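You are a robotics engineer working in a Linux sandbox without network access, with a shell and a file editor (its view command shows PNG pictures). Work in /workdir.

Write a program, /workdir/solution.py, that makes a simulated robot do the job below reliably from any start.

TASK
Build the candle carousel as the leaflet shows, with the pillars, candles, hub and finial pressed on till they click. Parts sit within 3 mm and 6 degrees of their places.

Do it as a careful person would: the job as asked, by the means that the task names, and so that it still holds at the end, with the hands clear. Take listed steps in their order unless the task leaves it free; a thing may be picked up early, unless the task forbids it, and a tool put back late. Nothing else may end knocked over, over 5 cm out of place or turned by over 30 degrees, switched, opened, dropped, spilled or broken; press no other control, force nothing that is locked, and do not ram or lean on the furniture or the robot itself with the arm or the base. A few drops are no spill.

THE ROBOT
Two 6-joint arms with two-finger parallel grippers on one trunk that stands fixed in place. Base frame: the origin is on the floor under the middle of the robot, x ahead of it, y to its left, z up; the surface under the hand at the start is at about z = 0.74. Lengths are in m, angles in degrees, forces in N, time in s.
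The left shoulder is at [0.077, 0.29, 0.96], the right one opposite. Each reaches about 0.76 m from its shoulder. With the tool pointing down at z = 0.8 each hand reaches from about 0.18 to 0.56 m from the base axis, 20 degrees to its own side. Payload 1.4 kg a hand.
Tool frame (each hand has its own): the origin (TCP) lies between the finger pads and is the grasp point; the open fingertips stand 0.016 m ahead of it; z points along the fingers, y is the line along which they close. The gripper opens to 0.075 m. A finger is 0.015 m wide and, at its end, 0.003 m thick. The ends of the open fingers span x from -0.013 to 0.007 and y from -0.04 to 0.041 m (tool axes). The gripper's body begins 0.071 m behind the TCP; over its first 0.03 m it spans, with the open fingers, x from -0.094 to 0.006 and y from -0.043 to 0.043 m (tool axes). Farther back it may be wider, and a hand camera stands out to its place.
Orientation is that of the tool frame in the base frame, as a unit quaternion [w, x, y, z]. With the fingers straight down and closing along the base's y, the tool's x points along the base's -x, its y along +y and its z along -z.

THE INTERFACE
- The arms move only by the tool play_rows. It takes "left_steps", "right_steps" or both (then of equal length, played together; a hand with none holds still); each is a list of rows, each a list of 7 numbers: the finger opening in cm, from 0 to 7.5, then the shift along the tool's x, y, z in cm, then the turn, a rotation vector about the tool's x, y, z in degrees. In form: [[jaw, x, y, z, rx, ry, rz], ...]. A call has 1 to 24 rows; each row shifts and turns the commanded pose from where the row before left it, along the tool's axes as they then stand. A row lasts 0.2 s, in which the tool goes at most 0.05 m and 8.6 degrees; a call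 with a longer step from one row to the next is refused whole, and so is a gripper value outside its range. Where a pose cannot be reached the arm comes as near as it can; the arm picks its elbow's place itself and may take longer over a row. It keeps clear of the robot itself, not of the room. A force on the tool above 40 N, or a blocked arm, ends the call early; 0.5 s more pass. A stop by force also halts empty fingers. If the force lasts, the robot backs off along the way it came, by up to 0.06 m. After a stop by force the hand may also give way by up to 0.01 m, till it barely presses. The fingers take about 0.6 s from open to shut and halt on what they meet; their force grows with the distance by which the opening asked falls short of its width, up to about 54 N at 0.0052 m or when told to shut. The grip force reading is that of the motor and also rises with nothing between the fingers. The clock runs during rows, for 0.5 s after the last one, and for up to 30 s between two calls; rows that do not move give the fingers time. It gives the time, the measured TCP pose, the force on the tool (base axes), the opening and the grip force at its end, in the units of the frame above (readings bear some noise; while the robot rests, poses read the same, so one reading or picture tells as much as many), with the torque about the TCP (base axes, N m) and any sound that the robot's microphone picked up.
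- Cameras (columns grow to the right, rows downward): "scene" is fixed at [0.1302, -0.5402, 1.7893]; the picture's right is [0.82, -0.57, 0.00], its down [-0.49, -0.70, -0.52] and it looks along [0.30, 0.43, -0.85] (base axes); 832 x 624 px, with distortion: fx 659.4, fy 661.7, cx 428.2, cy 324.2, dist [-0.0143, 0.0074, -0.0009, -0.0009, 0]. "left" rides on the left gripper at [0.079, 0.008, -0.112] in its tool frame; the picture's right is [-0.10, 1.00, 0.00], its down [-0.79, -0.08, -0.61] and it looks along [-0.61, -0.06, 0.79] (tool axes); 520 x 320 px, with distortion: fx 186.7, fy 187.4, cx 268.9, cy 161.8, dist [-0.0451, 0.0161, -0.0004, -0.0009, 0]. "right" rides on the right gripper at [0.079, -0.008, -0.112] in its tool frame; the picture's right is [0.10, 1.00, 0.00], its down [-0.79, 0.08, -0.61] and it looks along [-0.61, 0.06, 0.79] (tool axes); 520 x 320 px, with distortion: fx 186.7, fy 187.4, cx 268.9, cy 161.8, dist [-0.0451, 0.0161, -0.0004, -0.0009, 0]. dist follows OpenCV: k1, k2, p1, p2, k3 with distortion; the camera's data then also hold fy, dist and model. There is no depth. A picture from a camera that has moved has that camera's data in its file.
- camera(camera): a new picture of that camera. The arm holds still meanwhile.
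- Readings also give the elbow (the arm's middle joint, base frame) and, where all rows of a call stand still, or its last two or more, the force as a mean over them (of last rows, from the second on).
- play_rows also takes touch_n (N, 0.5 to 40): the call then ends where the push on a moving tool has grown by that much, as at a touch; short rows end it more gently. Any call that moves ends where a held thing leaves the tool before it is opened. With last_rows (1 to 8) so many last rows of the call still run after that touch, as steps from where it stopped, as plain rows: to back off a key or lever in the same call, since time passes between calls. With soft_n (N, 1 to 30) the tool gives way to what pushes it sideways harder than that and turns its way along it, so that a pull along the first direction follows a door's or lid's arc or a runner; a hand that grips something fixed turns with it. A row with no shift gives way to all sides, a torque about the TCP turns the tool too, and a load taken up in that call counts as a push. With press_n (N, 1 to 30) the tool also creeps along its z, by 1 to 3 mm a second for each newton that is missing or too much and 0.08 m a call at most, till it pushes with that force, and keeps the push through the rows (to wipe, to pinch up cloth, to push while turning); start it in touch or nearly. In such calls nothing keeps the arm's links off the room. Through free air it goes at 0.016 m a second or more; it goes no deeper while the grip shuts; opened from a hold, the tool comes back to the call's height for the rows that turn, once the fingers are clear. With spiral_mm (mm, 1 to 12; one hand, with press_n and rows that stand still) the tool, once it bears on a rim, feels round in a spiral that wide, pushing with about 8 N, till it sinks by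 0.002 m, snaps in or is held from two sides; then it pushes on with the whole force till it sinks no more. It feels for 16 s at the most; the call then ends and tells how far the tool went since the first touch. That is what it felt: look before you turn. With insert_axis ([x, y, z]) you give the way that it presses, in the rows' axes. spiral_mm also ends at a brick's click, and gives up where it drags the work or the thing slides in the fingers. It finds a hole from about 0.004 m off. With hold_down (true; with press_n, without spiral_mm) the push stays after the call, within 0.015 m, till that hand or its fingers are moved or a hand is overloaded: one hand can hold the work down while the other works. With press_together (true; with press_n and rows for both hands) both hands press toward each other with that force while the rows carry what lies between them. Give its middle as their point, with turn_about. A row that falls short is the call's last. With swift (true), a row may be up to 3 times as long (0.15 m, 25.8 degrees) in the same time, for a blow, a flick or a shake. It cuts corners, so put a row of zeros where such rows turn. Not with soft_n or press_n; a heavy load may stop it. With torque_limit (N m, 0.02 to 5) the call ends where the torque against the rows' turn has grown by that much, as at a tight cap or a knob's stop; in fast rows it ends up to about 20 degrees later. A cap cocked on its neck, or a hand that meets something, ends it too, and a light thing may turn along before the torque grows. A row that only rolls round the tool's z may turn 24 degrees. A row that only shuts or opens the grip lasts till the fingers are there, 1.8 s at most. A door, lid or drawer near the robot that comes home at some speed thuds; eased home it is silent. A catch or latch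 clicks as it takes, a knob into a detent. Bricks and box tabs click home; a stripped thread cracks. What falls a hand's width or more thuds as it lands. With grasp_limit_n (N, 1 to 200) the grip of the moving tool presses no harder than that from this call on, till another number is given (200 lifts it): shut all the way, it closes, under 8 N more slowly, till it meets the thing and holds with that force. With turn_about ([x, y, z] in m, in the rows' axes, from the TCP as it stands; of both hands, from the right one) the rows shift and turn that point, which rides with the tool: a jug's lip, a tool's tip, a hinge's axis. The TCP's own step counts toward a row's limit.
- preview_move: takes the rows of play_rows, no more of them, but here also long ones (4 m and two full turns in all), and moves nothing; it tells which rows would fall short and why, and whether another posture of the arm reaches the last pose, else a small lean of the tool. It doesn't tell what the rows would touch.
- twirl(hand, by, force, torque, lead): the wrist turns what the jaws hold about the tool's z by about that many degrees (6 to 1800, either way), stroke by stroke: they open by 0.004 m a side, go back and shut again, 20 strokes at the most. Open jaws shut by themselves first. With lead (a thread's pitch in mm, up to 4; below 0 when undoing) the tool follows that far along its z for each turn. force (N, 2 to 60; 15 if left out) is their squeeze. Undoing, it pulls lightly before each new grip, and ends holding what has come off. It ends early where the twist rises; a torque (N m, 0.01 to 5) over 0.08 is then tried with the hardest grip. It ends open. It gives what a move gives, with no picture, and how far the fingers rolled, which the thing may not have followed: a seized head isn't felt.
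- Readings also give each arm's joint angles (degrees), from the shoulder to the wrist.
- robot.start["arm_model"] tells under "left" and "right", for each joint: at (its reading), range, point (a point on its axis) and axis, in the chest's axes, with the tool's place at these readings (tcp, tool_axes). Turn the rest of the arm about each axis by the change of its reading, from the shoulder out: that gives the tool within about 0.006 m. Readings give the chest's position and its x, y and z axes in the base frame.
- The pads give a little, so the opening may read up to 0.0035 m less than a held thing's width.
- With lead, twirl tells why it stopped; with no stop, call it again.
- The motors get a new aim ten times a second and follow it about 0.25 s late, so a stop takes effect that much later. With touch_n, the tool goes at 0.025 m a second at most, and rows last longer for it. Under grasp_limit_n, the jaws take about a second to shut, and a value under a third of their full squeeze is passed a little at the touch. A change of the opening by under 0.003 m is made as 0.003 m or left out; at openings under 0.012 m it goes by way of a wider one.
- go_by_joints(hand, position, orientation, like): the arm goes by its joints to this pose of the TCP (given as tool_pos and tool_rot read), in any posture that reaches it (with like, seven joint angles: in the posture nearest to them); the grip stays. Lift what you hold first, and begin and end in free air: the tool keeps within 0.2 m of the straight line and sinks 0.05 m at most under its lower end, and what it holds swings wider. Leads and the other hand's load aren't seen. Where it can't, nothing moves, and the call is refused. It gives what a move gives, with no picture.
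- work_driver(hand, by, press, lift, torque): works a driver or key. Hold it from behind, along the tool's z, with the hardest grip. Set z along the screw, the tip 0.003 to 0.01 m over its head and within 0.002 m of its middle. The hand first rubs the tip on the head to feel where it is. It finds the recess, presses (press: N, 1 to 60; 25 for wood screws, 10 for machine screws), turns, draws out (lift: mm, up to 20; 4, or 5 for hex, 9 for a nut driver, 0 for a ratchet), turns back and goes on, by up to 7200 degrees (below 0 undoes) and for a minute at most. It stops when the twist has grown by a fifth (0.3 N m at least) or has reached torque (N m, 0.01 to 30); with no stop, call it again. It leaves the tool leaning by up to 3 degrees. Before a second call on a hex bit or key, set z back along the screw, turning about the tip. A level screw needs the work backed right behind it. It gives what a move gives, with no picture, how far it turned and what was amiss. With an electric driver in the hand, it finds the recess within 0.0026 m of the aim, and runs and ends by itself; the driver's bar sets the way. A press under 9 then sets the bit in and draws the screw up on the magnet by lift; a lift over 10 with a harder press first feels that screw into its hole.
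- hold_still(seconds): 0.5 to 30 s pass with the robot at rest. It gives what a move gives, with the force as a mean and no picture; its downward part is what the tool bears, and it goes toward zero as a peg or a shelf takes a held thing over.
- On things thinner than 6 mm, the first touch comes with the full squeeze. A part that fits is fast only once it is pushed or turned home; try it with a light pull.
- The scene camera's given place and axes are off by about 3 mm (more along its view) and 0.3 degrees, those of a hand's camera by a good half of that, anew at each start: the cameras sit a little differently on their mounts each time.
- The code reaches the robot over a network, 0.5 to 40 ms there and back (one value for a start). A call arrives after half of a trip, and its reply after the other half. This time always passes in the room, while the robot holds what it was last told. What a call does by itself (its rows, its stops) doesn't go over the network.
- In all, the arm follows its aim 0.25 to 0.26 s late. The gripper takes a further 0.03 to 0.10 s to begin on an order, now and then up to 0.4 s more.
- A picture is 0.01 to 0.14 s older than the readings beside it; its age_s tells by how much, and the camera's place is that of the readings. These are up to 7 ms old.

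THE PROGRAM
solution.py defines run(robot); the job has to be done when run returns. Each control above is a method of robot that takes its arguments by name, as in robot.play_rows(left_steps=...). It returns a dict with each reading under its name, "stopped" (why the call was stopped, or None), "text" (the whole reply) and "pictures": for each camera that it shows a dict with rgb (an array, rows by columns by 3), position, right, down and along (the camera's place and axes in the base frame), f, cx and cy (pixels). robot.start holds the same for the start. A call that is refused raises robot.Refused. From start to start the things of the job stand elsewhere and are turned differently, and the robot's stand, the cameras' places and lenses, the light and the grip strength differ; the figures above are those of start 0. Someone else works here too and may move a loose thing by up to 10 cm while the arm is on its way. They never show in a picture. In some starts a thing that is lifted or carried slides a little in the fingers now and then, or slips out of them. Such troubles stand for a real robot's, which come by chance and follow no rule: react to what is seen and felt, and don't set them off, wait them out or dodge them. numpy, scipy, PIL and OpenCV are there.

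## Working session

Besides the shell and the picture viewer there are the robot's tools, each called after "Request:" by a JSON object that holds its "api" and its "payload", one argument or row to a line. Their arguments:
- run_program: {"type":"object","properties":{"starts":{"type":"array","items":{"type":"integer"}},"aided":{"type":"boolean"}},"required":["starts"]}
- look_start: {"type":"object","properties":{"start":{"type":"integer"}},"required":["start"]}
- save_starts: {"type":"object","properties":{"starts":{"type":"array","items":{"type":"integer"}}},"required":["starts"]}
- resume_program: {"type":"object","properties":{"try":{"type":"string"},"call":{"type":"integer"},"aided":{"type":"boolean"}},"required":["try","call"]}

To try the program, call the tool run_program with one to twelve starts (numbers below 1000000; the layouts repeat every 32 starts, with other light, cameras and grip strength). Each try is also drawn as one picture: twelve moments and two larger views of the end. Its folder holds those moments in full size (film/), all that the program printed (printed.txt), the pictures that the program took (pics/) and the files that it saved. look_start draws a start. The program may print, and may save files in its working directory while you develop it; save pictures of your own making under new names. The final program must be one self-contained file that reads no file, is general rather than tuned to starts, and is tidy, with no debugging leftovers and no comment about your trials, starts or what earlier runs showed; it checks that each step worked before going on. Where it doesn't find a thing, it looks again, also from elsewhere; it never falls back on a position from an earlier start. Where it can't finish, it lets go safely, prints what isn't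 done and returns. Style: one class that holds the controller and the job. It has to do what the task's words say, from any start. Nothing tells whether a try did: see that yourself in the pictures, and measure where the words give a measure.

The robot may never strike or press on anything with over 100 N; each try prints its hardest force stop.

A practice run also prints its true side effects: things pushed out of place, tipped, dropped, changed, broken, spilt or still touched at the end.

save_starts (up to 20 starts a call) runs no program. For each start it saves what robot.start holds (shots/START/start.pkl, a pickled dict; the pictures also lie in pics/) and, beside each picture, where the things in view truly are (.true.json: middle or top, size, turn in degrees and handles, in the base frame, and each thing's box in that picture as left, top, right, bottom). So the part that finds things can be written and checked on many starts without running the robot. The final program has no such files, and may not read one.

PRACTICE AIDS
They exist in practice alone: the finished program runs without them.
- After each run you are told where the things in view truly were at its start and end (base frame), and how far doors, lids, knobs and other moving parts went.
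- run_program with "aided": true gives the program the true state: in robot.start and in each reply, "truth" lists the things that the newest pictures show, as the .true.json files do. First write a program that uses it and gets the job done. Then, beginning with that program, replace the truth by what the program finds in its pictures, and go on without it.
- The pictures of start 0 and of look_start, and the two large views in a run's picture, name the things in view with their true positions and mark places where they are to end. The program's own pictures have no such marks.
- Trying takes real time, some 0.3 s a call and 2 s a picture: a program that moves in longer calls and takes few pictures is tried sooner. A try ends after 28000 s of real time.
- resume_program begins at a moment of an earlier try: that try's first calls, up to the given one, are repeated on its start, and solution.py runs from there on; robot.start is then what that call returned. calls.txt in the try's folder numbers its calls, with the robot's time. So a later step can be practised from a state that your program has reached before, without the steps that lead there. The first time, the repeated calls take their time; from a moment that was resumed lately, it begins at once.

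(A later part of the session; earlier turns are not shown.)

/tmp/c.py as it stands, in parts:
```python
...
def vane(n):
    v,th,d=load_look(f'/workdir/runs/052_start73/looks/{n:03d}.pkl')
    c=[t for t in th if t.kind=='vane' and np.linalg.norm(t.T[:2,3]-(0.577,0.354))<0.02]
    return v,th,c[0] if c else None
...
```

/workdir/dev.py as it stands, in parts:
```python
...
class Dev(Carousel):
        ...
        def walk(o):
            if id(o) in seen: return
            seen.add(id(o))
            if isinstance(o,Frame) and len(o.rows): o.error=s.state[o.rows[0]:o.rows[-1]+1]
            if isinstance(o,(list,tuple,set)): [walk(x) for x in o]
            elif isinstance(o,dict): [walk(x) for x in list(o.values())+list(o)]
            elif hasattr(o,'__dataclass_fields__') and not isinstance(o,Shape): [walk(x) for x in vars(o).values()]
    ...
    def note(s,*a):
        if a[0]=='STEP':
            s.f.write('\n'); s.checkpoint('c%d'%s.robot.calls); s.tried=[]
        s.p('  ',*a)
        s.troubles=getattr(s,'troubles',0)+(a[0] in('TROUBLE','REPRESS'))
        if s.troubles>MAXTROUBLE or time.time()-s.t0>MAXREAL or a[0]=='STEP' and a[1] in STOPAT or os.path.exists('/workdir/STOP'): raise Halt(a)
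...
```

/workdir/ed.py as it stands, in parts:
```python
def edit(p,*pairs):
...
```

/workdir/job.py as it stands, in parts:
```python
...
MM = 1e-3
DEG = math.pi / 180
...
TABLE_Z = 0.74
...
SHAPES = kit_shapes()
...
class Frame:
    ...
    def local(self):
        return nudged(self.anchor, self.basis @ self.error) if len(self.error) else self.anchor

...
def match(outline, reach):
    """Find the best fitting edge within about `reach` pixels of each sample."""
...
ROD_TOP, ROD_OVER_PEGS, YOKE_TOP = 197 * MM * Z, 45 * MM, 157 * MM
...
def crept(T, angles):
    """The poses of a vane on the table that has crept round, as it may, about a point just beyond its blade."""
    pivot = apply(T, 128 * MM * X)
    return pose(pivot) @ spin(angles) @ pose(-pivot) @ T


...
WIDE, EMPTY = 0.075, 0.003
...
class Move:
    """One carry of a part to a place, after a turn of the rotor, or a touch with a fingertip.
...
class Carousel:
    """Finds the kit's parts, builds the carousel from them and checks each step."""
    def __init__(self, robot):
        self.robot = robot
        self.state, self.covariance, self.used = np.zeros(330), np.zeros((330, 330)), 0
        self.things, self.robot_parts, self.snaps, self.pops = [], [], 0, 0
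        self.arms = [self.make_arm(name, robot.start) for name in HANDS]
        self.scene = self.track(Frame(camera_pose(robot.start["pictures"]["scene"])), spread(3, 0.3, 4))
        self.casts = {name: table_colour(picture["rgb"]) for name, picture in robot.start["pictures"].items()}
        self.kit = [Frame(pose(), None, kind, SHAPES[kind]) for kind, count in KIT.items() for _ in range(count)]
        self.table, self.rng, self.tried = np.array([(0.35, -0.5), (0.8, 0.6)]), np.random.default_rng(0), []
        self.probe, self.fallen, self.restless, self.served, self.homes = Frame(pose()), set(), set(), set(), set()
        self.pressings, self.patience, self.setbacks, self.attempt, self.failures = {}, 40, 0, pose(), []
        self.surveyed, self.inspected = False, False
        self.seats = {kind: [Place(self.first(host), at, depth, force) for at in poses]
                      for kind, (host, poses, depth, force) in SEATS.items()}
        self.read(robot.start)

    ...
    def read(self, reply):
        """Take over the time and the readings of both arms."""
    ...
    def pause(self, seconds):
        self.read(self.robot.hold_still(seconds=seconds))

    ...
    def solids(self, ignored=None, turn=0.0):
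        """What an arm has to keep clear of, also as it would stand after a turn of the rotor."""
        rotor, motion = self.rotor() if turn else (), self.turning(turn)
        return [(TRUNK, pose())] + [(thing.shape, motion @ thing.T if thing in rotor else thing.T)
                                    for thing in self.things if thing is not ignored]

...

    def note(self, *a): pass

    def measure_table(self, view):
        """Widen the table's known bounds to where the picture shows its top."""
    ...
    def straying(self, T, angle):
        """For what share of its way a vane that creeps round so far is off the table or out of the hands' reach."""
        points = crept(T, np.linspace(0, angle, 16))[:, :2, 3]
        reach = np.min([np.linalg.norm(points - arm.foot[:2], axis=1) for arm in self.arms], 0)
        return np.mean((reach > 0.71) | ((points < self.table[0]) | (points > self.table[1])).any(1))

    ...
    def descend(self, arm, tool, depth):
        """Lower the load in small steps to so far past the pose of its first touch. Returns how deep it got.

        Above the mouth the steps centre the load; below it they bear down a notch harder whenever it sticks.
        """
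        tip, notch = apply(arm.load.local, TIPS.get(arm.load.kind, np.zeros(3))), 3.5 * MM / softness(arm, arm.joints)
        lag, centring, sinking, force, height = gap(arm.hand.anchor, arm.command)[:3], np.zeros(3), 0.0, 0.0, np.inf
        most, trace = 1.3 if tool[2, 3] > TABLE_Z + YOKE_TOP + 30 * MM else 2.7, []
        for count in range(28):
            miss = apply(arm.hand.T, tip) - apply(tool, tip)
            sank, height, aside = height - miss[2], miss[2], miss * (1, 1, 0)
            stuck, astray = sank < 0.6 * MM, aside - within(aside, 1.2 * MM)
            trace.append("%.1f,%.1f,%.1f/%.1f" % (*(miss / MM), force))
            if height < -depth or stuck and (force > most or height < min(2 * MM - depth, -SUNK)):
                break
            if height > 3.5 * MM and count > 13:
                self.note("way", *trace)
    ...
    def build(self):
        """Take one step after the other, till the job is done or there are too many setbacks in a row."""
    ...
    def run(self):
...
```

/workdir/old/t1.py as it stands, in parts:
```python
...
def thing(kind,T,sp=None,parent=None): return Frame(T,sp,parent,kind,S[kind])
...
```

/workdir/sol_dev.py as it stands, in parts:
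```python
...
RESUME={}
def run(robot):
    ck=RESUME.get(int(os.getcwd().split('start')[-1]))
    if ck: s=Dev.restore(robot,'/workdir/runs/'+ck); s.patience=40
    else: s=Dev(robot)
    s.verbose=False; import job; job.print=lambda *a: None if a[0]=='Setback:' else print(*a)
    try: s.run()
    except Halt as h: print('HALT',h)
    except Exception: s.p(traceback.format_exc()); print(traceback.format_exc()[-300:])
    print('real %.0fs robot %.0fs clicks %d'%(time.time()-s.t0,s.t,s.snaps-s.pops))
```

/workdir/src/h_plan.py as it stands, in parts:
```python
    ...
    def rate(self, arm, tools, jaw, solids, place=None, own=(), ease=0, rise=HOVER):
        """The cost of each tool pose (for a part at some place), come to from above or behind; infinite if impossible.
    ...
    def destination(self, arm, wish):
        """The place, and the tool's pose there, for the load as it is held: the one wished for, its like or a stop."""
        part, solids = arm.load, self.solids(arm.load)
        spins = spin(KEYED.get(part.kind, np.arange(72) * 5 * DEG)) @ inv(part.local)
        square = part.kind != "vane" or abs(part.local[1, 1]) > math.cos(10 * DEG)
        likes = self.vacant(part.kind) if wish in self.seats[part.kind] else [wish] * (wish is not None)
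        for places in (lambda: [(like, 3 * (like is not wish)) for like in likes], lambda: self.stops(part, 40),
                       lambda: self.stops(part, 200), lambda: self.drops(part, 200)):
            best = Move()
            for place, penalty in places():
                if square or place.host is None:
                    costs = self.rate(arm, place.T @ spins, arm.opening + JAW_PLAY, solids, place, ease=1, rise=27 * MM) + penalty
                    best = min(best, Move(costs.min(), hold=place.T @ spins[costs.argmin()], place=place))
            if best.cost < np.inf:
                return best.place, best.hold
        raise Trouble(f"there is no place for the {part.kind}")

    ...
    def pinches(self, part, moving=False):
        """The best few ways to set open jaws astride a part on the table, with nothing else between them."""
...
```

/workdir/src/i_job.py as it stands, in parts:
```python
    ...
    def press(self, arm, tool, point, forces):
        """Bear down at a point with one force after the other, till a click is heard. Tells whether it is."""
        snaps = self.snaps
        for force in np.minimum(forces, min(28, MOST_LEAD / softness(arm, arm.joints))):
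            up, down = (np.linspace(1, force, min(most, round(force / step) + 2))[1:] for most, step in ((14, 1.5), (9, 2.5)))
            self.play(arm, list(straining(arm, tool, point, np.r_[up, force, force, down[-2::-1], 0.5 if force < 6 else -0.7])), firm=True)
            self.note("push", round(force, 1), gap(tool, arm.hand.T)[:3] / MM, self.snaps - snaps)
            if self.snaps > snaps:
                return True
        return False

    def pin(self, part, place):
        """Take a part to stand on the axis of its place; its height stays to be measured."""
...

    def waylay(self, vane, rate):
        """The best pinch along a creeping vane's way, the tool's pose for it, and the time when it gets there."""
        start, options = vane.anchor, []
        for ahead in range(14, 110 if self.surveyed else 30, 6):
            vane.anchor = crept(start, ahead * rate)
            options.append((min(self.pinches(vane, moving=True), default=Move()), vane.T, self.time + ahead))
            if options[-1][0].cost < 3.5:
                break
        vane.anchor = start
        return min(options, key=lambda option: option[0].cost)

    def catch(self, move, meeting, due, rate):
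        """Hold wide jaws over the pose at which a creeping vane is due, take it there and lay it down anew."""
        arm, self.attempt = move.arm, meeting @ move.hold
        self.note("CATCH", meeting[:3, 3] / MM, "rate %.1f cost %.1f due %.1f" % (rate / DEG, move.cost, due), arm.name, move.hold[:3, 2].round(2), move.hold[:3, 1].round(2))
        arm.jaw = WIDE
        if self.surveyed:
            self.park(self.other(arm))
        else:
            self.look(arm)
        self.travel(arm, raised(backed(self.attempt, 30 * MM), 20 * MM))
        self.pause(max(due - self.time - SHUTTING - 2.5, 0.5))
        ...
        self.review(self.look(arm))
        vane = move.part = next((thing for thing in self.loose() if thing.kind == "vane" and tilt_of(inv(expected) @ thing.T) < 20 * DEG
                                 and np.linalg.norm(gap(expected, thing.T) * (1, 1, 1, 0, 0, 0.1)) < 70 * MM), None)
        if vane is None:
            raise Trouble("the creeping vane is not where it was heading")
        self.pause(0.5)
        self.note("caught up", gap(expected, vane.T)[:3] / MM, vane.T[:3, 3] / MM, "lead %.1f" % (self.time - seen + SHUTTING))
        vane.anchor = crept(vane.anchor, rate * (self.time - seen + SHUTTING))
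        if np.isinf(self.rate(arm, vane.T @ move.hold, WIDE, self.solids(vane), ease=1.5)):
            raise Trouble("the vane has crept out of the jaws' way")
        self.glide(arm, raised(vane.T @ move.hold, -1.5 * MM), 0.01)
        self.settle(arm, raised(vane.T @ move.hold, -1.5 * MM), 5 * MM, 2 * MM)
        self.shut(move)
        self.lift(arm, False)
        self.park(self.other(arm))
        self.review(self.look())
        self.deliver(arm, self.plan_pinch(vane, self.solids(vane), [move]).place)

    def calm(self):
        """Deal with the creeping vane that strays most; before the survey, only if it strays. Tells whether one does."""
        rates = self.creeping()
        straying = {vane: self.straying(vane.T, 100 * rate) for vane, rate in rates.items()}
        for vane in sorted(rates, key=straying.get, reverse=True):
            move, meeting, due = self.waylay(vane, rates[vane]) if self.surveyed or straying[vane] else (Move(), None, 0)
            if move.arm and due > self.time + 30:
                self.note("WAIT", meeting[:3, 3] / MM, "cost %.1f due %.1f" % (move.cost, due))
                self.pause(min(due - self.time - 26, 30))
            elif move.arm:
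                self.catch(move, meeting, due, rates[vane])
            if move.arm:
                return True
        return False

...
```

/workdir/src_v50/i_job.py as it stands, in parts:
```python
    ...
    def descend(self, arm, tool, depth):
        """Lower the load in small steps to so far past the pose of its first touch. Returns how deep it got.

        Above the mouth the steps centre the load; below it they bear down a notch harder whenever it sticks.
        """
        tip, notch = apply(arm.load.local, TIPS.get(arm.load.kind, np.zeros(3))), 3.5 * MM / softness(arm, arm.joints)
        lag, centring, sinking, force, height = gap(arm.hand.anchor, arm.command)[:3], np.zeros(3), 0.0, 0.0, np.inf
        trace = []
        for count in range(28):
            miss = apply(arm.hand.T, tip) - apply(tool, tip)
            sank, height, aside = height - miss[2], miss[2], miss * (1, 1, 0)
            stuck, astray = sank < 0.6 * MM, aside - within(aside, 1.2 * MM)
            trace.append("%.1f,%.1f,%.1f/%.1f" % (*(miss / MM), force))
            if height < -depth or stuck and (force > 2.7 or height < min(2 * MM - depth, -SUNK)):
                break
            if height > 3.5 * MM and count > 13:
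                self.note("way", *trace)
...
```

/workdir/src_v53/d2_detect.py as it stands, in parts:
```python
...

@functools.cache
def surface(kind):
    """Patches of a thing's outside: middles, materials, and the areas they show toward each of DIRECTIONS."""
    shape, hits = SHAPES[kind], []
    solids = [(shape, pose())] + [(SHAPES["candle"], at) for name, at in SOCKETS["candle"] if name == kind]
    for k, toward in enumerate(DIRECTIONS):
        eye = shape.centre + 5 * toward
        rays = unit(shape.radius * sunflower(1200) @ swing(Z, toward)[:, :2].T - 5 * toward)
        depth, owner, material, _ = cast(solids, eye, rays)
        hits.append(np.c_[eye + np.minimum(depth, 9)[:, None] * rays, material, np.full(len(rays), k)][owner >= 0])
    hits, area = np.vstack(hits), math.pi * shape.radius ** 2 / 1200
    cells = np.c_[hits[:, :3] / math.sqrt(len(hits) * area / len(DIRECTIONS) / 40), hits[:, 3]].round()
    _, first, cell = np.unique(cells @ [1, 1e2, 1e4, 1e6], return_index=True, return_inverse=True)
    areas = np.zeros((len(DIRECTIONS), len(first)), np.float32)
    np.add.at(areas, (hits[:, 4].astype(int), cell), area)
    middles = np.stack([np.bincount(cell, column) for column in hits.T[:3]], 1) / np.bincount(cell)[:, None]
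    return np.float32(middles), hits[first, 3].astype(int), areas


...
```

```bash
cd /workdir; sed -n 228,250p src/g_find.py; cat src/b2_parts.py; cat build.py
```

```text
    def search(self, kind, views):
        """Look for the missing things of a kind near where they were last, and from elsewhere."""
        for count in range(views):
            missing = [thing for thing in self.kit if thing.kind == kind and thing not in self.things]
            if not missing:
                return
            point = np.r_[self.rng.uniform(self.table[0] + 0.05, np.minimum(self.table[1], 0.8) - 0.08), TABLE_Z]
            if missing[0].T[2, 3] > 0 and count % 3 != 2 and count < 9:
                point[:2] = missing[0].T[:2, 3] + self.rng.normal(0, 0.015 * count, 2)
            arm = self.arms[int(point[1] < self.rng.uniform(-0.1, 0.15))]
            self.note("SEARCH", kind, point / MM, arm.name)
            try:
                self.engage(arm, WIDE)
                self.travel(arm, self.vantage(arm, point, 0.25, 0.86 if kind in PERCHING else 0.97))
                self.review(self.look(arm))
            except Trouble:
                self.review(self.look())
        self.setbacks += views // 5
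from b_shapes import *
# ---------------------------------------------------------------- the kit, in mm

TABLE_Z = 0.74
THIRDS = np.arange(3) * 120 * DEG
SIXTHS = np.arange(6) * 60 * DEG
PILLAR_SPOTS = [tuple(polar(73.2, a + 90 * DEG)[:2]) for a in THIRDS]
CUP_SPOTS = [tuple(polar(98.2, a + 30 * DEG)[:2]) for a in THIRDS]
TREE_SPOTS = [tuple(polar(34, a + 90 * DEG)[:2]) for a in THIRDS]
RACK_COLUMNS = (-52, 0, 52)
TRAY_HOLES = [(x, y) for x in (-75, 75) for y in (-75, 0, 75)]
BLADE = [(40.6, 7.4), (61.3, 17.4), (103, 22.3), (108.6, 16.9)]


def kit_shapes():
    base = lathe([(0, 115.1), (15.7, 115.1)], BROWN) + lathe([(15.7, 8.6), (24.4, 8.6)], BRASS) + round_hole(24.4, 3.7)
    yoke = lathe([(9.7, 13.7), (24.1, 13.7)], BROWN) + round_hole(24.1, 4.7)
    turntable = lathe([(0, 3.5, STEEL), (23.8, 3.5), (23.8, 52.1), (32.5, 52.1), (32.5, 6.9), (118.5, 6.9), (122.4, 8.6),
                       (128.6, 3.7, STEEL), (197, 3.7)], PALE)
    for pillar, cup, tree in zip(PILLAR_SPOTS, CUP_SPOTS, TREE_SPOTS):
        base += round_hole(15.7, 4.9, pillar) + round_hole(29.5, 6.7, cup)
        base += lathe([(15.7, 14.4), (18.4, 14.4), (18.4, 9.7), (29.5, 9.7)], BRASS, cup)
        yoke += lathe([(0, 14), (9.7, 14)], BROWN, pillar) + round_hole(9.7, 5.7, pillar)
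        turntable += round_hole(32.5, 3.9, tree)
    rails = [box(x - 14, x + 14, -105.5, 105.5, 6, 24.3, TAN) for x in (-75, 75)]
    blade = prism(BLADE + [(x, -y) for x, y in BLADE[::-1]], -0.8, 0.8, PALE, pose((0, 0, 5.5), rot(X * 30 * DEG)))
    return {
        "base": make_shape(base, spacing=3),
        "rack": make_shape([cone for x, r in ((-55, 4.5), (0, 7.6), (55, 4.5)) for y in RACK_COLUMNS
                            for cone in round_hole(19.3, r, (x, y))], [box(-78, 78, -75, 75, 0, 19.3, TAN)], 3),
        "block": make_shape(round_hole(28.3, 4.5), [box(-40, 40, -40, 40, 0, 28.3, TAN)], 3),
        "tray": make_shape([], [box(-95.5, 95.5, -105.5, 105.5, 0, 6, TAN)] + rails
                           + [square_hole(24.3, 3.6, pose((*at, 0))) for at in TRAY_HOLES], 3),
        "turntable": make_shape(turntable, spacing=2),
        "tree": make_shape(lathe([(0, 3.5, BROWN), (8.6, 3.5), (8.6, 12.9), (19.7, 12.9), (26.5, 8.5), (26.5, 10.8),
                                  (35.5, 10.8), (42.6, 4.6), (42.6, 7.8), (63.5, 0.3)], GREEN)),
        "pillar": make_shape(lathe([(0, 4.4), (8.5, 4.4), (8.5, 8.9), (15, 8.9, RED), (18.8, 8.9), (24, 8.9), (28, 6.5),
                                    (33.5, 8.6), (39, 7), (75, 8.2), (111, 7), (116.5, 8.6), (122, 6.5), (126.3, 8.9),
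                                    (131, 8.9, RED), (134.9, 8.9), (140, 8.9), (140, 4.6), (149.5, 4.6)], PALE)),
        "candle": make_shape(lathe([(0, 6.9), (67, 6.9), (71.5, 3.5)], RED)),
        "yoke": make_shape(yoke, [prism([(17, 0), (14, 73.2), (-14, 73.2), (-17, 0)], 0, 9.7, BROWN, spin(a))
                                  for a in THIRDS], 2),
        "hub": make_shape(lathe([(0, 19.8), (11.8, 19.8), (11.8, 27.8), (29.2, 27.8), (29.2, 2.9, TAN), (40.7, 2.9)], RED),
                          [square_hole(29.2, 4.1, spin(a) @ pose((18.9, 0, 0))) for a in SIXTHS]),
        "vane": make_shape([], [box(-3.3, 3.3, -3.3, 3.3, -12, 0, PALE), box(-4.5, 42.3, -4.9, 4.9, 0, 10.7, PALE),
                                blade]),
        "leaflet": make_shape([], [box(0, 2, -210, 210, 0, 297, PAPER, pose(R=about(Y, 30 * DEG))),
                                   box(0, 188, -210, 210, 0, 1, PAPER)], 6),
        "finial": make_shape(lathe([(0, 7.8), (12, 7.8), (17, 9.3), (23, 9.3), (31, 6.5), (46, 0.4)], BRASS)),
    }


SHAPES = kit_shapes()
"""concatenate src/*.py into job.py"""
import glob,re
order='a_geometry a2_kinematics b_shapes b2_parts c_camera d_fit d2_detect e_body e2_grips f_control g_find h_plan i_job'.split()
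import os
out=[]
for n in order:
    p=f'/workdir/src/{n}.py'
    if not os.path.exists(p): continue
    s=re.sub(r'^from \w+ import \*\n','',open(p).read()).strip('\n')
    out.append(('\n' if s.startswith(' ') else '\n\n')*bool(out)+s+'\n')
open('/workdir/job.py','w').write(''.join(out))
```

```bash
cd /workdir; cat > /tmp/e.py <<'EOF'
from ed import edit
edit('i_job.py',
(('    def waylay(self, vane, rate):','        arm, self.attempt = move.arm, meeting'),'''    def waylay(self, vane, rate):
        """The first good pinch along a creeping vane's way, if any, with the vane's pose and the time when it is there."""
        start, found = vane.anchor, None
        for ahead in range(13, 110 if self.surveyed else 30, 5):
            vane.anchor = crept(start, ahead * rate)
            move = min(self.pinches(vane, moving=True), default=Move())
            if move.cost < 4.8:
                found = move, vane.T, self.time + ahead
                break
        vane.anchor = start
        return found

    def catch(self, move, meeting, due, rate):
        """Hold wide jaws over the pose at which a creeping vane is due, take it there and lay it down anew."""
        if due > self.time + 30:
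            self.note("WAIT", meeting[:3, 3] / MM, "cost %.1f due %.1f" % (move.cost, due))
            return self.pause(min(due - self.time - 26, 30))
'''),
('''        if np.isinf(self.rate(arm, vane.T @ move.hold, WIDE, self.solids(vane), ease=1.5)):
''','''        solids = [(thing.shape, thing.T) for thing in self.things if thing is not vane and thing not in self.restless]
        if np.isinf(self.rate(arm, vane.T @ move.hold, WIDE, solids, ease=1.5)):
'''),
(('''            move, meeting, due = self.waylay(''','''        return False

    def turn_rotor'''),'''            if (self.surveyed or straying[vane]) and (meeting := self.waylay(vane, rates[vane])):
                self.catch(*meeting, rates[vane])
                return True
'''))
edit('h_plan.py',('''        square = part.kind != "vane" or abs(part.local[1, 1]) > math.cos(10 * DEG)
''','''        square = part.kind != "vane" or abs(part.local[1, 1]) > math.cos(10 * DEG) and not (wish and wish.host is None)
'''))
edit('d2_detect.py',('@functools.cache\ndef surface(kind):','def surface(kind):'))
EOF
python3 /tmp/e.py; grep -n 'surface(' src/*.py dev.py mock.py t_*.py | cut -c1-140; sed -n 1,80p src/d2_detect.py
```

```text
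src/d2_detect.py:54:def surface(kind):
src/d2_detect.py:115:    points, materials, areas = surface(kind)
src/d2_detect.py:137:    _, materials, areas = surface(kind)
src/d2_detect.py:151:        if area > 0.12 * surface(kind)[2].sum(1).mean():
src/d2_detect.py:157:    (points, materials, _), eye, count = surface(kind), canvas.view.T[:3, 3], 700
src/g_find.py:30:        points = apply(T, surface(thing.kind)[0])
src/g_find.py:37:        points = apply(T, surface(thing.kind)[0])
from d_fit import *
# ---------------------------------------------------------------- searching pictures by colour

# A material, then means and spreads of log(red / green), log(green / blue) and log(green).
TINTS = [(TABLE, -0.18, 0.20, 4.95, 0.035, 0.04, 0.25), (TABLE, -0.16, 0.28, 4.5, 0.05, 0.07, 0.3),
         (PALE, 0.05, 0.29, 5.29, 0.035, 0.04, 0.2), (PALE, 0.11, 0.42, 4.9, 0.05, 0.09, 0.3),
         (TAN, 0.16, 0.42, 5.03, 0.035, 0.05, 0.2), (TAN, 0.21, 0.54, 4.45, 0.04, 0.07, 0.35),
         (BROWN, 0.27, 0.36, 4.58, 0.05, 0.06, 0.25), (BROWN, 0.33, 0.48, 4.05, 0.06, 0.08, 0.35),
         (RED, 0.55, 0.12, 4.6, 0.2, 0.08, 0.35), (RED, 1.0, 0.22, 3.8, 0.22, 0.08, 0.35),
         (BRASS, 0.3, 1.1, 4.35, 0.14, 0.28, 0.45), (GREEN, -0.44, 0.5, 4.15, 0.1, 0.12, 0.4),
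         (DARK, 0, 0.12, 3.9, 0.05, 0.09, 0.6), (PAPER, 0.02, 0.14, 5.2, 0.035, 0.055, 0.25)]
ALL_ROUND = np.arange(24) * 15 * DEG
SYMMETRY = {"vane": ALL_ROUND[:1], "yoke": THIRDS, "base": THIRDS, "turntable": THIRDS, "hub": SIXTHS,
            "tray": ALL_ROUND[::12], "block": ALL_ROUND[::6], "rack": ALL_ROUND[::12], "leaflet": ALL_ROUND[:1]}


def share_table():
    """For each colour, in steps of four, how much it tells for each material."""
    red, green, blue = np.log(np.mgrid[2:256:4, 2:256:4, 2:256:4].astype(np.float32) + 8)
    features = np.stack([red - green, green - blue, green], -1)
    table = np.zeros((64, 64, 64, len(COLOURS)), np.float32)
    for material, *numbers in TINTS:
        table[..., material] += np.exp(-0.5 * (((features - numbers[:3]) / numbers[3:]) ** 2).sum(-1)) / np.prod(numbers[3:])
    return ((table / (table.sum(-1, keepdims=True) + 1)) ** 0.5).reshape(-1, len(COLOURS))


def resting(kind, roll, pitch):
    R = about(Y, pitch * DEG) @ about(X, roll * DEG)
    return pose(Z * (TABLE_Z - (SHAPES[kind].edge_points @ R[2]).min()), R)


SHARES = share_table()
# Roll and pitch in which things rest: as they are laid out, and as they may also land after a fall.
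RESTS = dict.fromkeys(SHAPES, [(0, 0)]) | {
    "turntable": [(0, 25), (0, 0)], "tree": [(0, 0), (0, 97.5), (0, 60)], "pillar": [(0, 90)], "candle": [(0, 90)],
    "finial": [(0, 85)], "vane": [(-30, 8), (0, 0), (-25, -6), (-25, 18)]}
FALLS = {"turntable": [(0, 106)], "candle": [(0, 0)], "finial": [(0, 0)], "hub": [(0, 56), (0, 90), (0, 155)],
         "vane": [(164, 0), (-76, -5), (134, 0)], "yoke": [(160, 0), (180, 20)]}
SOCKETS = {kind: [("rack", pose(np.array([x, y, z]) * MM)) for x in rows for y in RACK_COLUMNS]
           for kind, rows, z in (("pillar", (-55, 55), 10), ("tree", (-55, 55), 10.7), ("candle", (0,), 6))}
SOCKETS["turntable"] = [("block", pose(Z * 4.5 * MM))]
SOCKETS["vane"] = [("tray", pose(np.array([*at, 24.3]) * MM) @ spin(a)) for at in TRAY_HOLES for a in ALL_ROUND[::6]]


def sunflower(count):
    """Points spread evenly over a disc of radius 1."""
    steps = np.arange(count) + 0.5
    return np.sqrt(steps / count)[:, None] * np.c_[np.cos(2.4 * steps), np.sin(2.4 * steps)]


DIRECTIONS = np.c_[unit(sunflower(90)) * np.sqrt(1 - np.linspace(-0.99, 0.99, 90) ** 2)[:, None], np.linspace(-0.99, 0.99, 90)]


def surface(kind):
    """Patches of a thing's outside: middles, materials, and the areas they show toward each of DIRECTIONS."""
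    shape, hits = SHAPES[kind], []
    solids = [(shape, pose())] + [(SHAPES["candle"], at) for name, at in SOCKETS["candle"] if name == kind]
    for k, toward in enumerate(DIRECTIONS):
        eye = shape.centre + 5 * toward
        rays = unit(shape.radius * sunflower(1200) @ swing(Z, toward)[:, :2].T - 5 * toward)
        depth, owner, material, _ = cast(solids, eye, rays)
        hits.append(np.c_[eye + np.minimum(depth, 9)[:, None] * rays, material, np.full(len(rays), k)][owner >= 0])
    hits, area = np.vstack(hits), math.pi * shape.radius ** 2 / 1200
    cells = np.c_[hits[:, :3] / math.sqrt(len(hits) * area / len(DIRECTIONS) / 40), hits[:, 3]].round()
    _, first, cell = np.unique(cells @ [1, 1e2, 1e4, 1e6], return_index=True, return_inverse=True)
    areas = np.zeros((len(DIRECTIONS), len(first)), np.float32)
    np.add.at(areas, (hits[:, 4].astype(int), cell), area)
    middles = np.stack([np.bincount(cell, column) for column in hits.T[:3]], 1) / np.bincount(cell)[:, None]
    return np.float32(middles), hits[first, 3].astype(int), areas


def colour_codes(view):
    """Each pixel's row in SHARES."""
    if "codes" not in view.cache:
        view.cache["codes"] = (np.clip(view.image, 0, 255).astype(np.int32) >> 2) @ [4096, 64, 1]
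    return view.cache["codes"]


@dataclass
class Canvas:
```

```bash
cd /workdir; cat > /tmp/e.py <<'EOF'
from ed import edit
import re
for p in ('d2_detect.py','g_find.py'):
    s=open('src/'+p).read()
    s=re.sub(r'(?<!def )surface\((kind|thing\.kind)\)',r'SURFACES[\1]',s); open('src/'+p,'w').write(s)
edit('d2_detect.py',('''def colour_codes(view):''','''SURFACES = {kind: surface(kind) for kind in SHAPES}


def colour_codes(view):'''))
EOF
python3 /tmp/e.py; python3 build.py; cat > finalize.py <<'EOF'
"""job.py -> final.py without the development notes"""
import ast,re,subprocess
subprocess.run(['python3','/workdir/build.py'])
s=open('/workdir/job.py').read()
drop=set()
for n in ast.walk(ast.parse(s)):
    if isinstance(n,ast.Expr) and re.match(r'(self\.note|self\.tried\.append|trace\.append)\(',ast.unparse(n)):
        drop|=set(range(n.lineno,n.end_lineno+1))
s=''.join(l for k,l in enumerate(s.splitlines(True),1) if k not in drop)
def sub(old,new):
    global s
    assert s.count(old)==1,(old,s.count(old)); s=s.replace(old,new)
sub('    def note(self, *a): pass\n\n','')
sub('        self.tried = []\n','')
sub('        trace = []\n','')
s=re.sub(r' *.*  # DEV\n','',s)
s+='\n\ndef run(robot):\n    Carousel(robot).run()\n'
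open('/workdir/final.py','w').write(s)
tree=ast.parse(s)
for f in ast.walk(tree):
    if isinstance(f,ast.FunctionDef):
        st={n.id for n in ast.walk(f) if isinstance(n,ast.Name) and isinstance(n.ctx,ast.Store)}|{a.arg for a in f.args.args}
        ld={n.id for n in ast.walk(f) if isinstance(n,ast.Name) and isinstance(n.ctx,ast.Load)}
        if st-ld-{'_','self'}: print('unused in',f.name,st-ld-{'_','self'})
words=re.findall(r'\w+',s)
names=[n.name for n in ast.walk(tree) if isinstance(n,(ast.FunctionDef,ast.ClassDef))]+[t.id for n in tree.body if isinstance(n,ast.Assign) for x in n.targets for t in ast.walk(x) if isinstance(t,ast.Name)]
print('unused names',[n for n in names if words.count(n)<2 and not n.startswith('__')])
L=s.splitlines(); print(len(L),'lines; over 120:',sum(len(l)>120 for l in L),'over 130:',sum(len(l)>130 for l in L))
EOF
cat > /tmp/e.py <<'EOF'
from ed import edit
edit('f_control.py',('self.table, self.rng, self.tried = np.array([(0.35, -0.5), (0.8, 0.6)]), np.random.default_rng(0), []\n','self.table, self.rng = np.array([(0.35, -0.5), (0.8, 0.6)]), np.random.default_rng(0)\n        self.tried = []\n'))
edit('i_job.py',('''        most, trace = 1.3 if tool[2, 3] > TABLE_Z + YOKE_TOP + 30 * MM else 2.7, []
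''','''        most = 1.3 if tool[2, 3] > TABLE_Z + YOKE_TOP + 30 * MM else 2.7
        trace = []
'''))
EOF
python3 /tmp/e.py; python3 finalize.py; python3 -c "import black" ; python3 -c "import pyflakes"; python3 --version; sed -n 1,330p final.py
```

```text
unused in best_sighting {'seen'}
unused in grasp {'view'}
unused names []
2548 lines; over 120: 43 over 130: 7
Python 3.13.15
import functools
import itertools
import math
from dataclasses import dataclass, field, replace

import cv2
import numpy as np
from scipy.spatial import ConvexHull
from scipy.spatial.transform import Rotation

MM = 1e-3
DEG = math.pi / 180
X, Y, Z = np.eye(3)
HANDS = ("left", "right")

# ---------------------------------------------------------------- poses


def unit(v):
    return v / np.maximum(np.linalg.norm(v, axis=-1, keepdims=True), 1e-12)


def within(v, length):
    """The vector, shortened to that length if it is longer."""
    return unit(v) * min(np.linalg.norm(v), length)


def skew(v):
    return np.cross(np.eye(3), np.asarray(v, float)[..., None, :])


def rot(v):
    """Rotation matrices of rotation vectors."""
    v = np.asarray(v, float)
    return cv2.Rodrigues(v)[0] if v.ndim == 1 else Rotation.from_rotvec(v.reshape(-1, 3)).as_matrix().reshape(
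        v.shape + (3,))


def rotvec(R):
    return Rotation.from_matrix(R).as_rotvec()


def pose(p=(0, 0, 0), R=np.eye(3)):
    """Homogeneous poses from positions and rotation matrices."""
    p = np.asarray(p)
    T = np.zeros(max(p.shape[:-1], R.shape[:-2], key=len) + (4, 4))
    T[..., :3, :3], T[..., :3, 3], T[..., 3, 3] = R, p, 1
    return T


def inv(T):
    return pose(-T[:3, :3].T @ T[:3, 3], T[:3, :3].T)


def apply(T, points):
    return np.asarray(points) @ T[:3, :3].T + T[:3, 3]


def about(axis, angles):
    """Rotation matrices about a unit axis."""
    k, angles = skew(axis), np.asarray(angles)[..., None, None]
    return np.eye(3) + np.sin(angles) * k + (1 - np.cos(angles)) * (k @ k)


def spin(angle):
    return pose(R=about(Z, angle))


def nudged(T, d):
    """T shifted by d[:3] and turned about its own origin by d[3:], in the outer axes."""
    return pose(T[..., :3, 3] + d[..., :3], rot(d[..., 3:]) @ T[..., :3, :3])


def gap(A, B):
    """The nudge that takes pose A to pose B."""
    return np.r_[B[:3, 3] - A[:3, 3], rotvec(B[:3, :3] @ A[:3, :3].T)]


def line(start, end, stride):
    """Poses in even steps along the straight way from one pose to another."""
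    way = gap(start, end)
    count = math.ceil(max(np.linalg.norm(way[:3]) / stride, np.linalg.norm(way[3:]) / min(6 * stride, 0.145), 0.5))
    return list(nudged(start, np.linspace(0, 1, count + 1)[1:, None] * way))


def raised(T, height):
    return pose(Z * height) @ T


def swing(a, b):
    """The smallest rotation that takes direction a to direction b."""
    axis = np.cross(a, b)
    return rot(unit(axis) * math.atan2(np.linalg.norm(axis), a @ b))


def yaw_of(T):
    return math.atan2(T[1, 0], T[0, 0])


def tilt_of(T):
    return math.acos(np.clip(T[2, 2], -1, 1))


def wrap(angle, period=2 * math.pi):
    return (angle + period / 2) % period - period / 2


def polar(radius, angle, z=0.0):
    return np.array([radius * math.cos(angle), radius * math.sin(angle), z])


def hand_axes(heading, pitch=0.0):
    """Tool axes with level jaws; a positive pitch swings the fingers from down toward the heading."""
    return about(Z, heading) @ about(-Y, pitch) @ np.diag([-1.0, 1, -1])


# ---------------------------------------------------------------- arm kinematics

SIDE = {"left": -1, "right": 1}
SHOULDER = np.array([0.0201, 0, 0.0409])                    # from the first joint
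UPPER_ARM, FOREARM, WRIST_LINK = 0.264, np.array([0.245, 0, 0.06]), 0.0741
WRIST_TO_TCP = np.array([0.0441, 0, 0.1663])                # tool axes
FLANGE_TO_TOOL = np.array([[0, 0, 1], [0, 1, 0], [-1, 0, 0.0]])
JOINT_RANGE = np.array([(-110, 110), (-30, 118), (2, 175), (-88, 88), (2, 178), (-118, 118)]) * DEG


def linkage(arm, q):
    """Points and axes of the six joints, and the tool's pose, for an array of joint angles."""
    side, q = SIDE[arm.name], np.moveaxis(q, -1, 0)
    turret = about(Z, side * q[0])
    upper = turret @ about(Y, q[1])
    fore = upper @ about(Y, q[2] - math.pi / 2)
    link = fore @ about(Y, q[3])
    wrist = link @ about(Z, -side * (q[4] - math.pi / 2))
    tool = wrist @ about(X, side * q[5]) @ FLANGE_TO_TOOL
    shoulder = arm.foot + turret @ SHOULDER
    elbow = shoulder + UPPER_ARM * upper[..., 2]
    knuckle = elbow + fore @ FOREARM
    centre = knuckle + WRIST_LINK * link[..., 0]
    points = np.stack([arm.foot + 0 * centre, shoulder, elbow, knuckle, centre, centre], -2)
    axes = np.stack([side * turret[..., 2], *[turret[..., 1]] * 3, -side * link[..., 2], side * wrist[..., 0]], -2)
    return points, axes, pose(centre + tool @ WRIST_TO_TCP, tool)


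def joints_for(arm, T):
    """Joint angles for an array of tool poses, and how far (rad) they stay from limits and full stretch."""
    side = SIDE[arm.name]
    centre = T[..., :3, 3] - T[..., :3, :3] @ WRIST_TO_TCP - arm.foot
    heading = np.arctan2(centre[..., 1], centre[..., 0])
    M = about(Z, -heading) @ T[..., :3, :3] @ FLANGE_TO_TOOL.T
    pitch, swivel = np.arctan2(-M[..., 2, 0], M[..., 0, 0]), np.arcsin(np.clip(M[..., 1, 0], -1, 1))
    roll = np.arctan2(-M[..., 1, 2], M[..., 1, 1])
    out = np.hypot(centre[..., 0], centre[..., 1]) - SHOULDER[0] - WRIST_LINK * np.cos(pitch)
    up = centre[..., 2] - SHOULDER[2] + WRIST_LINK * np.sin(pitch)
    length, kink = np.linalg.norm(FOREARM), math.atan2(FOREARM[2], FOREARM[0])
    cosine = (out ** 2 + up ** 2 - UPPER_ARM ** 2 - length ** 2) / (2 * UPPER_ARM * length)
    bend = np.arccos(np.clip(cosine, -1, 1))
    q2 = np.arctan2(out, up) - np.arctan2(length * np.sin(bend), UPPER_ARM + length * np.cos(bend))
    q3 = bend + kink
    q = np.stack([side * heading, q2, q3, pitch - q2 - q3 + math.pi / 2, math.pi / 2 - side * swivel, side * roll], -1)
    room = np.minimum(q - JOINT_RANGE[:, 0], JOINT_RANGE[:, 1] - q).min(-1)
    return q, np.minimum(room, np.where(cosine < 1, 0.5 * (bend - 12 * DEG), -cosine))


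# The readings miss joint offsets, sag under the arm's weight, offsets of tool and foot, and a passing slack.
LINK_MASSES = ((2, 0.65), (3, 0.6), (4, 0.35), (5, 0.7))     # the joint at which each lies, kg
SAG = np.array([0, 0, 0.5, 1.0]) * DEG                      # per N m, joints 2 to 5
SLACK = np.r_[[0.7 * MM] * 3, [0.25 * DEG] * 3]
ARM_SPREAD = np.r_[np.array([1, 1, 1, 2.5, 2.5, 2.5]) * DEG, np.array([0.15, 0.2, 1, 1.5]) * DEG,
                   [1.5 * MM] * 3, [0.5 * DEG] * 3, [5 * MM] * 3, [0.4 * DEG] * 3, SLACK]


def error_basis(arm, q):
    """How each of the errors above nudges the tool at these joint angles."""
    points, axes, T = linkage(arm, q)
    tcp, R = T[..., :3, 3], T[..., :3, :3]
    jacobian = np.concatenate([np.cross(axes, tcp[..., None, :] - points), axes], -1).swapaxes(-1, -2)
    centres = np.concatenate([points[..., :5, :], (tcp - R @ [0.044, 0, 0.1])[..., None, :]], -2)
    torque = sum((np.cross(centres[..., at, None, :] - points, -9.81 * mass * Z) * axes).sum(-1) * (np.arange(6) < at)
                 for at, mass in LINK_MASSES)
    tool, foot, same = (np.tile(np.eye(6), q.shape[:-1] + (1, 1)) for _ in range(3))
    tool[..., :3, :3] = tool[..., 3:, 3:] = R
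    foot[..., :3, 3:] = -skew(tcp - arm.foot)
    return np.concatenate([jacobian, (jacobian * torque[..., None, :])[..., 1:5], tool, foot, same], -1)


def reading_for(arm, T):
    """What the arm reads when its tool truly has the poses T."""
    reading = T
    for _ in range(2):
        reading = nudged(T, -error_basis(arm, joints_for(arm, reading)[0]) @ arm.hand.error)
    return reading


GIVE = np.array([0.75, 0.75, 0.75, 6.3, 6.3, 6.3]) * DEG     # of the soft joints, per N m


def straining(arm, tool, point, force):
    """The commands under which the soft arm, its tool truly at this pose, bears straight down at a point."""
    points, axes, _ = linkage(arm, joints_for(arm, tool)[0])
    torques = np.multiply.outer(force, np.cross(point - points, axes)[:, 2])
    return linkage(arm, joints_for(arm, reading_for(arm, tool))[0] + torques * GIVE)[2]


def softness(arm, q):
    """How far the command has to lead the tool for each newton that it bears down with."""
    points, axes, T = linkage(arm, q)
    return np.cross(T[..., None, :3, 3] - points, axes)[..., 2] ** 2 @ GIVE


def tool_pose(reply, name):
    return pose(reply[name + "_tool_pos"], Rotation.from_quat(np.roll(reply[name + "_tool_rot"], -1)).as_matrix())


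# ---------------------------------------------------------------- shapes

TABLE, PALE, TAN, BROWN, RED, BRASS, GREEN, DARK, HOLE, STEEL, PAPER = range(11)

# Each material's colour on upward and on upright faces, in a balanced picture.
COLOURS = np.array([[(112, 135, 108), (112, 135, 108)], [(215, 188, 140), (170, 140, 95)],
                    [(190, 142, 88), (120, 82, 40)], [(135, 88, 58), (75, 47, 28)], [(185, 55, 50), (135, 30, 26)],
                    [(175, 135, 40), (115, 82, 20)], [(45, 95, 48), (28, 62, 28)], [(60, 60, 60), (45, 44, 43)],
                    [(40, 24, 12), (40, 24, 12)], [(150, 145, 135), (105, 95, 82)], [(205, 200, 190)] * 2], float)


@dataclass
class Shape:
    """A solid made of upright cone frusta and convex hulls, with sample points on its edges."""
    cones: np.ndarray           # rows of x, y, z0, z1, r0, r1, material
    planes: np.ndarray          # hull by face by (normal, offset)
    hull_material: np.ndarray
    edge_points: np.ndarray
    edge_tangents: np.ndarray
    flanks: np.ndarray          # rows of cone index, share of its height
    spacing: float
    centre: np.ndarray
    radius: float


def lathe(profile, material, at=(0, 0)):
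    """Frusta of a turned body from (z, radius[, material]) stations in mm."""
    return [(*at, a[0], b[0], a[1], b[1], a[2] if len(a) > 2 else material)
            for a, b in zip(profile, profile[1:]) if b[0] > a[0] + 1e-6]


def round_hole(z, radius, at=(0, 0)):
    return lathe([(z - 0.1, radius), (z + 0.1, radius)], HOLE, at)


def prism(outline, z0, z1, material, T=np.eye(4)):
    """A convex outline (mm) drawn out from z0 to z1, then moved by T."""
    return apply(T, [(*p, z) for z in (z0, z1) for p in outline]), material


def box(x0, x1, y0, y1, z0, z1, material, T=np.eye(4)):
    return prism([(x0, y0), (x1, y0), (x1, y1), (x0, y1)], z0, z1, material, T)


def square_hole(z, half, T):
    return box(-half, half, -half, half, z - 0.1, z + 0.1, HOLE, T)


def samples(length, spacing, least=1):
    count = max(least, round(length / spacing))
    return (np.arange(count) + 0.5) / count


def make_shape(cones=(), hulls=(), spacing=1.5):
    points, tangents, flanks, planes, rims = [], [], [], [], set()
    for index, (x, y, z0, z1, r0, r1, material) in enumerate(cones):
        for z, r in [(z1, r1)] if material == HOLE else [(z0, r0), (z1, r1)]:
            if r > 1 and (x, y, z, r) not in rims:
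                rims.add((x, y, z, r))
                a = 2 * math.pi * samples(2 * math.pi * r, spacing, 20)
                points.append(np.c_[x + r * np.cos(a), y + r * np.sin(a), z + 0 * a])
                tangents.append(np.c_[-np.sin(a), np.cos(a), 0 * a])
        if z1 - z0 > 1:
            flanks += [(index, s) for s in samples(z1 - z0, spacing)]
    for corners, material in hulls:
        faces = ConvexHull(corners).equations
        faces = faces[np.unique(faces.round(4), axis=0, return_index=True)[1]]
        planes.append(np.vstack([faces * [1, 1, 1, MM], np.tile([0, 0, 0, -1], (20 - len(faces), 1))]))
        n = len(corners) // 2
        edges = [(n + i, n + (i + 1) % n) for i in range(n)]
        if material != HOLE:
            edges += [(i, (i + 1) % n) for i in range(n)] + [(i, n + i) for i in range(n)]
        for i, j in edges:
            s = samples(np.linalg.norm(corners[j] - corners[i]), spacing, 4 if material == HOLE else 1)
            points.append(corners[i] + s[:, None] * (corners[j] - corners[i]))
            tangents.append(np.tile(unit(corners[j] - corners[i]), (len(s), 1)))
    points = np.vstack(points) * MM
    centre = (points.min(0) + points.max(0)) / 2
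    planes = np.array(planes).reshape(-1, 20, 4)
    used = np.abs(planes[..., :3]).sum((0, 2)) > 0
    return Shape(np.array(cones, float).reshape(-1, 7) * ([MM] * 6 + [1]), planes[:, used],
                 np.array([m for _, m in hulls], int), points, np.vstack(tangents),
                 np.array(flanks).reshape(-1, 2), spacing * MM, centre,
                 np.linalg.norm(points - centre, axis=1).max() + 3 * MM)


def hit_cones(cones, origin, rays):
    """Distance, normal and material of each ray's first hit on the frusta."""
    x, y, z0, z1, r0, r1, material = cones.T
    slope = (r1 - r0) / (z1 - z0)
    ox, oy, r = origin[0] - x, origin[1] - y, r0 + slope * (origin[2] - z0)
    dx, dy, dz = rays.T[:, :, None]
    dz = np.where(np.abs(dz) < 1e-9, 1e-9, dz)
    a = dx * dx + dy * dy - (slope * dz) ** 2
    b = dx * ox + dy * oy - r * slope * dz
    disc = b * b - a * (ox * ox + oy * oy - r * r)
    side = (-b - np.sqrt(np.maximum(disc, 0))) / np.where(np.abs(a) < 1e-12, 1e-12, a)
    z = origin[2] + side * dz
    side = np.where((disc > 0) & (z >= z0) & (z <= z1) & (side > 0), side, np.inf)
    cap = (np.where(dz < 0, z1, z0) - origin[2]) / dz
    on_cap = (ox + cap * dx) ** 2 + (oy + cap * dy) ** 2 <= np.where(dz < 0, r1, r0) ** 2
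    t = np.minimum(side, np.where(on_cap & (cap > 0), cap, np.inf))
    k, i = t.argmin(1), np.arange(len(rays))
    t = t[i, k]
    outward = unit(np.c_[ox[k], oy[k]] + np.minimum(t, 9)[:, None] * rays[:, :2])
    normal = np.where((side[i, k] == t)[:, None], unit(np.c_[outward, -slope[k]]), -np.sign(dz) * Z)
    return t, normal, material[k].astype(int)


def hit_hulls(planes, material, origin, rays):
    """Distance, normal and material of each ray's first hit on the convex hulls."""
    rate = np.einsum("nk,hfk->nhf", rays, planes[..., :3])
    t = -(planes[..., :3] @ origin + planes[..., 3]) / np.where(np.abs(rate) < 1e-12, 1e-12, rate)
    enters = np.where(rate < 0, t, -np.inf)
    near, far = enters.max(2), np.where(rate >= 0, t, np.inf).min(2)
    near = np.where((near < far) & (near > 0), near, np.inf)Traceback (most recent call last):
  File "<string>", line 1, in <module>
    import black
ModuleNotFoundError: No module named 'black'
Traceback (most recent call last):
  File "<string>", line 1, in <module>
    import pyflakes
ModuleNotFoundError: No module named 'pyflakes'
```

```bash
cd /workdir; for f in src/*.py; do awk -v f=$(basename $f) 'length($0)>120 && $0 !~ /self\.note\(|self\.tried/ {print f":"FNR":"$0}' $f; done; grep -n 'seen, areas = colour_fit' src/g_find.py
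```

```text
b2_parts.py:18:    turntable = lathe([(0, 3.5, STEEL), (23.8, 3.5), (23.8, 52.1), (32.5, 52.1), (32.5, 6.9), (118.5, 6.9), (122.4, 8.6),
b2_parts.py:43:        "hub": make_shape(lathe([(0, 19.8), (11.8, 19.8), (11.8, 27.8), (29.2, 27.8), (29.2, 2.9, TAN), (40.7, 2.9)], RED),
d2_detect.py:23:        table[..., material] += np.exp(-0.5 * (((features - numbers[:3]) / numbers[3:]) ** 2).sum(-1)) / np.prod(numbers[3:])
d2_detect.py:51:DIRECTIONS = np.c_[unit(sunflower(90)) * np.sqrt(1 - np.linspace(-0.99, 0.99, 90) ** 2)[:, None], np.linspace(-0.99, 0.99, 90)]
e2_grips.py:55:    "turntable": grips_at((0, 0, 100), 14.2, 3) + grips_at((0, 0, 123), 16.2, 3, 0.1) + grips_at((0, 0, 165), 7.4, 3, 0.6),
e2_grips.py:62:    "finial": grips_at((0, 0, 21), 18.6, 7) + grips_at((0, 0, 21), 18.6, 10.5, 0.2) + grips_at((0, 0, 20), 18.6, 13, 0.8),
e2_grips.py:64:JAWS = {kind: min(max(grip.width for grip in grips if not grip.askew) + JAW_PLAY, 0.075) for kind, grips in GRIPS.items()}
e2_grips.py:81:    turn = wrap(math.atan2(tool[1, 1], tool[0, 1]) - math.atan2(across[1], across[0]), math.pi) * (across @ across > 0.5)
e2_grips.py:145:OUTLINE = make_shape(lathe([(0, 115), (92, 106), (92, 88), (172, 88), (172, 28), (214, 28), (214, 130), (240, 130)], DARK), [], 20)
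e2_grips.py:162:AXES = (hand_axes(ALL_ROUND[:, None, None], PITCHES[9:22, None]) @ about(Z, np.arange(-3, 4) * 30 * DEG)).reshape(-1, 3, 3)
e2_grips.py:166:TOUCHES = np.array([pose(2 * MM * Z - min(TIP_BALLS @ R.T, key=lambda centre: centre[2]), R) for R in (*AXES, *FLAT_AXES)])
e2_grips.py:168:PINCHES = np.array([pose(np.zeros(3), AXES) @ pose(((1.3, 0, -16) + UPWARD * (5 - depth, 0, -depth)) * MM) for depth in (7, 3.5)])
f_control.py:47:    """A place for a part, after a turn of the rotor: by arm and grip, the cost of holding it there and the tool's pose."""
f_control.py:148:                found = [o for view in views for o in outlines(view, wanted, self.things + self.robot_parts, reach=reach)]
f_control.py:277:                needed = np.minimum((np.minimum(ends - 2 * MM, 0.8 * ends)[:, None] + 0.15 * away).min(0), (14 - batch) * MM)
f_control.py:307:        return make_view(self.robot.camera(camera=name)["pictures"][name], arm.camera if arm else self.scene, self.casts[name])
g_find.py:7:        grid = np.stack(np.meshgrid(np.arange(0.1, 1.1, 0.005), np.arange(-0.8, 0.95, 0.005), TABLE_Z, indexing="ij"), -1)[:, :, 0]
g_find.py:26:        self.assume(thing, T, None, spread(6, 0, 0, 8) if thing.kind in FLAT and tilt_of(T) < DEG else spread(6, 1.5, 0.5, 8))
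g_find.py:38:        borne = points[(points[:, 2] < TABLE_Z + 8 * MM) | (self.gaps(thing, T) < 8 * MM)] - apply(T, thing.shape.centre)
g_find.py:63:            if best.share > 1.05 and kind not in self.fallen or len(tried) >= 10 or gains[k] < max((0.05 if holder else 0.2) * areas[k], 0.7 * gains.max()):
g_find.py:89:                for sighting in sorted((self.best_sighting(canvas, *batch) for batch in batches), key=lambda s: -s.share):
g_find.py:90:                    if sighting.share > least and self.sight(canvas, sighting.T, sighting.holder, sighting.size).share > least:
g_find.py:135:        """Search a picture for what is missing, and for loose things that are suspect or do not show where they should."""
g_find.py:161:                    if thing in missing or sighting.share > doubted[thing] + 0.3 or not alike(kind, sighting.T, thing.T):
g_find.py:172:        vanes = [thing for thing in self.loose() if thing in self.restless and thing.kind == "vane" and not thing.parent]
g_find.py:192:        return [thing for thing in self.things if thing.seat is None and all(thing is not arm.load for arm in self.arms)]
g_find.py:195:        """A clear pose, with the hand above some height, from which the arm's camera sees a point, best along a line."""
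g_find.py:197:        tools = pose(np.zeros(3), hand_axes(self.rng.uniform(-math.pi, math.pi, count), self.rng.uniform(-0.4, 1.1, count)))
g_find.py:221:                self.travel(arm, self.vantage(arm, np.array([self.table[0, 0] + x, -SIDE[arm.name] * y, TABLE_Z]), 0.36, 0.97))
h_plan.py:28:                room[clear] = np.minimum(room[clear], clearance(*body_balls(arm, q[0, clear], finger_pair(shutting)), solids, 0.5))
h_plan.py:39:                cost += 3 * ((np.linalg.norm(apart[..., 3], axis=1) < 15 * MM) & (np.linalg.norm(apart, axis=(1, 2)) < 0.35))
h_plan.py:90:                stops.append((Place(None, T), REGRIP + penalty + 2 * (part.kind == "vane" and self.straying(T, 2.5) > 0)))
h_plan.py:96:        for x, y, *angles in self.rng.uniform((self.table[0, 0] + 0.1, -0.4, -2, -0.3), (0.58, 0.5, 2, 1.1), (count, 4)):
h_plan.py:155:                    costs = self.rate(arm, place.T @ spins, arm.opening + JAW_PLAY, solids, place, ease=1, rise=27 * MM) + penalty
h_plan.py:235:            costs = onward + self.rate(move.arm, poses @ move.grip.becomes.hold, JAWS[part.kind], self.solids(part), ease=1).min(1)
i_job.py:56:        if arm.opening < EMPTY or grip.width and abs(arm.opening + PAD_GIVE - grip.width) > (3.5 + 1.5 * grip.askew) * MM:
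i_job.py:82:            slides = self.rng.normal(size=(4000, 6)) * np.maximum(SLIDE, 2 * doubt) * self.rng.uniform(0.2, 1, (4000, 1))
i_job.py:196:            up, down = (np.linspace(1, force, min(most, round(force / step) + 2))[1:] for most, step in ((14, 1.5), (9, 2.5)))
i_job.py:197:            self.play(arm, list(straining(arm, tool, point, np.r_[up, force, force, down[-2::-1], 0.5 if force < 6 else -0.7])), firm=True)
i_job.py:319:        """The first good pinch along a creeping vane's way, if any, with the vane's pose and the time when it is there."""
i_job.py:347:        vane = move.part = next((thing for thing in self.loose() if thing.kind == "vane" and tilt_of(inv(expected) @ thing.T) < 20 * DEG
i_job.py:366:        """Deal with the creeping vane that strays most; before the survey, only if it strays. Tells whether one does."""
i_job.py:537:        for step in (self.build, self.empty_hands, self.empty_hands, *(functools.partial(self.park, arm) for arm in self.arms)):
61:        gains, seen, areas = colour_fit(canvas, kind, np.array(poses))
```

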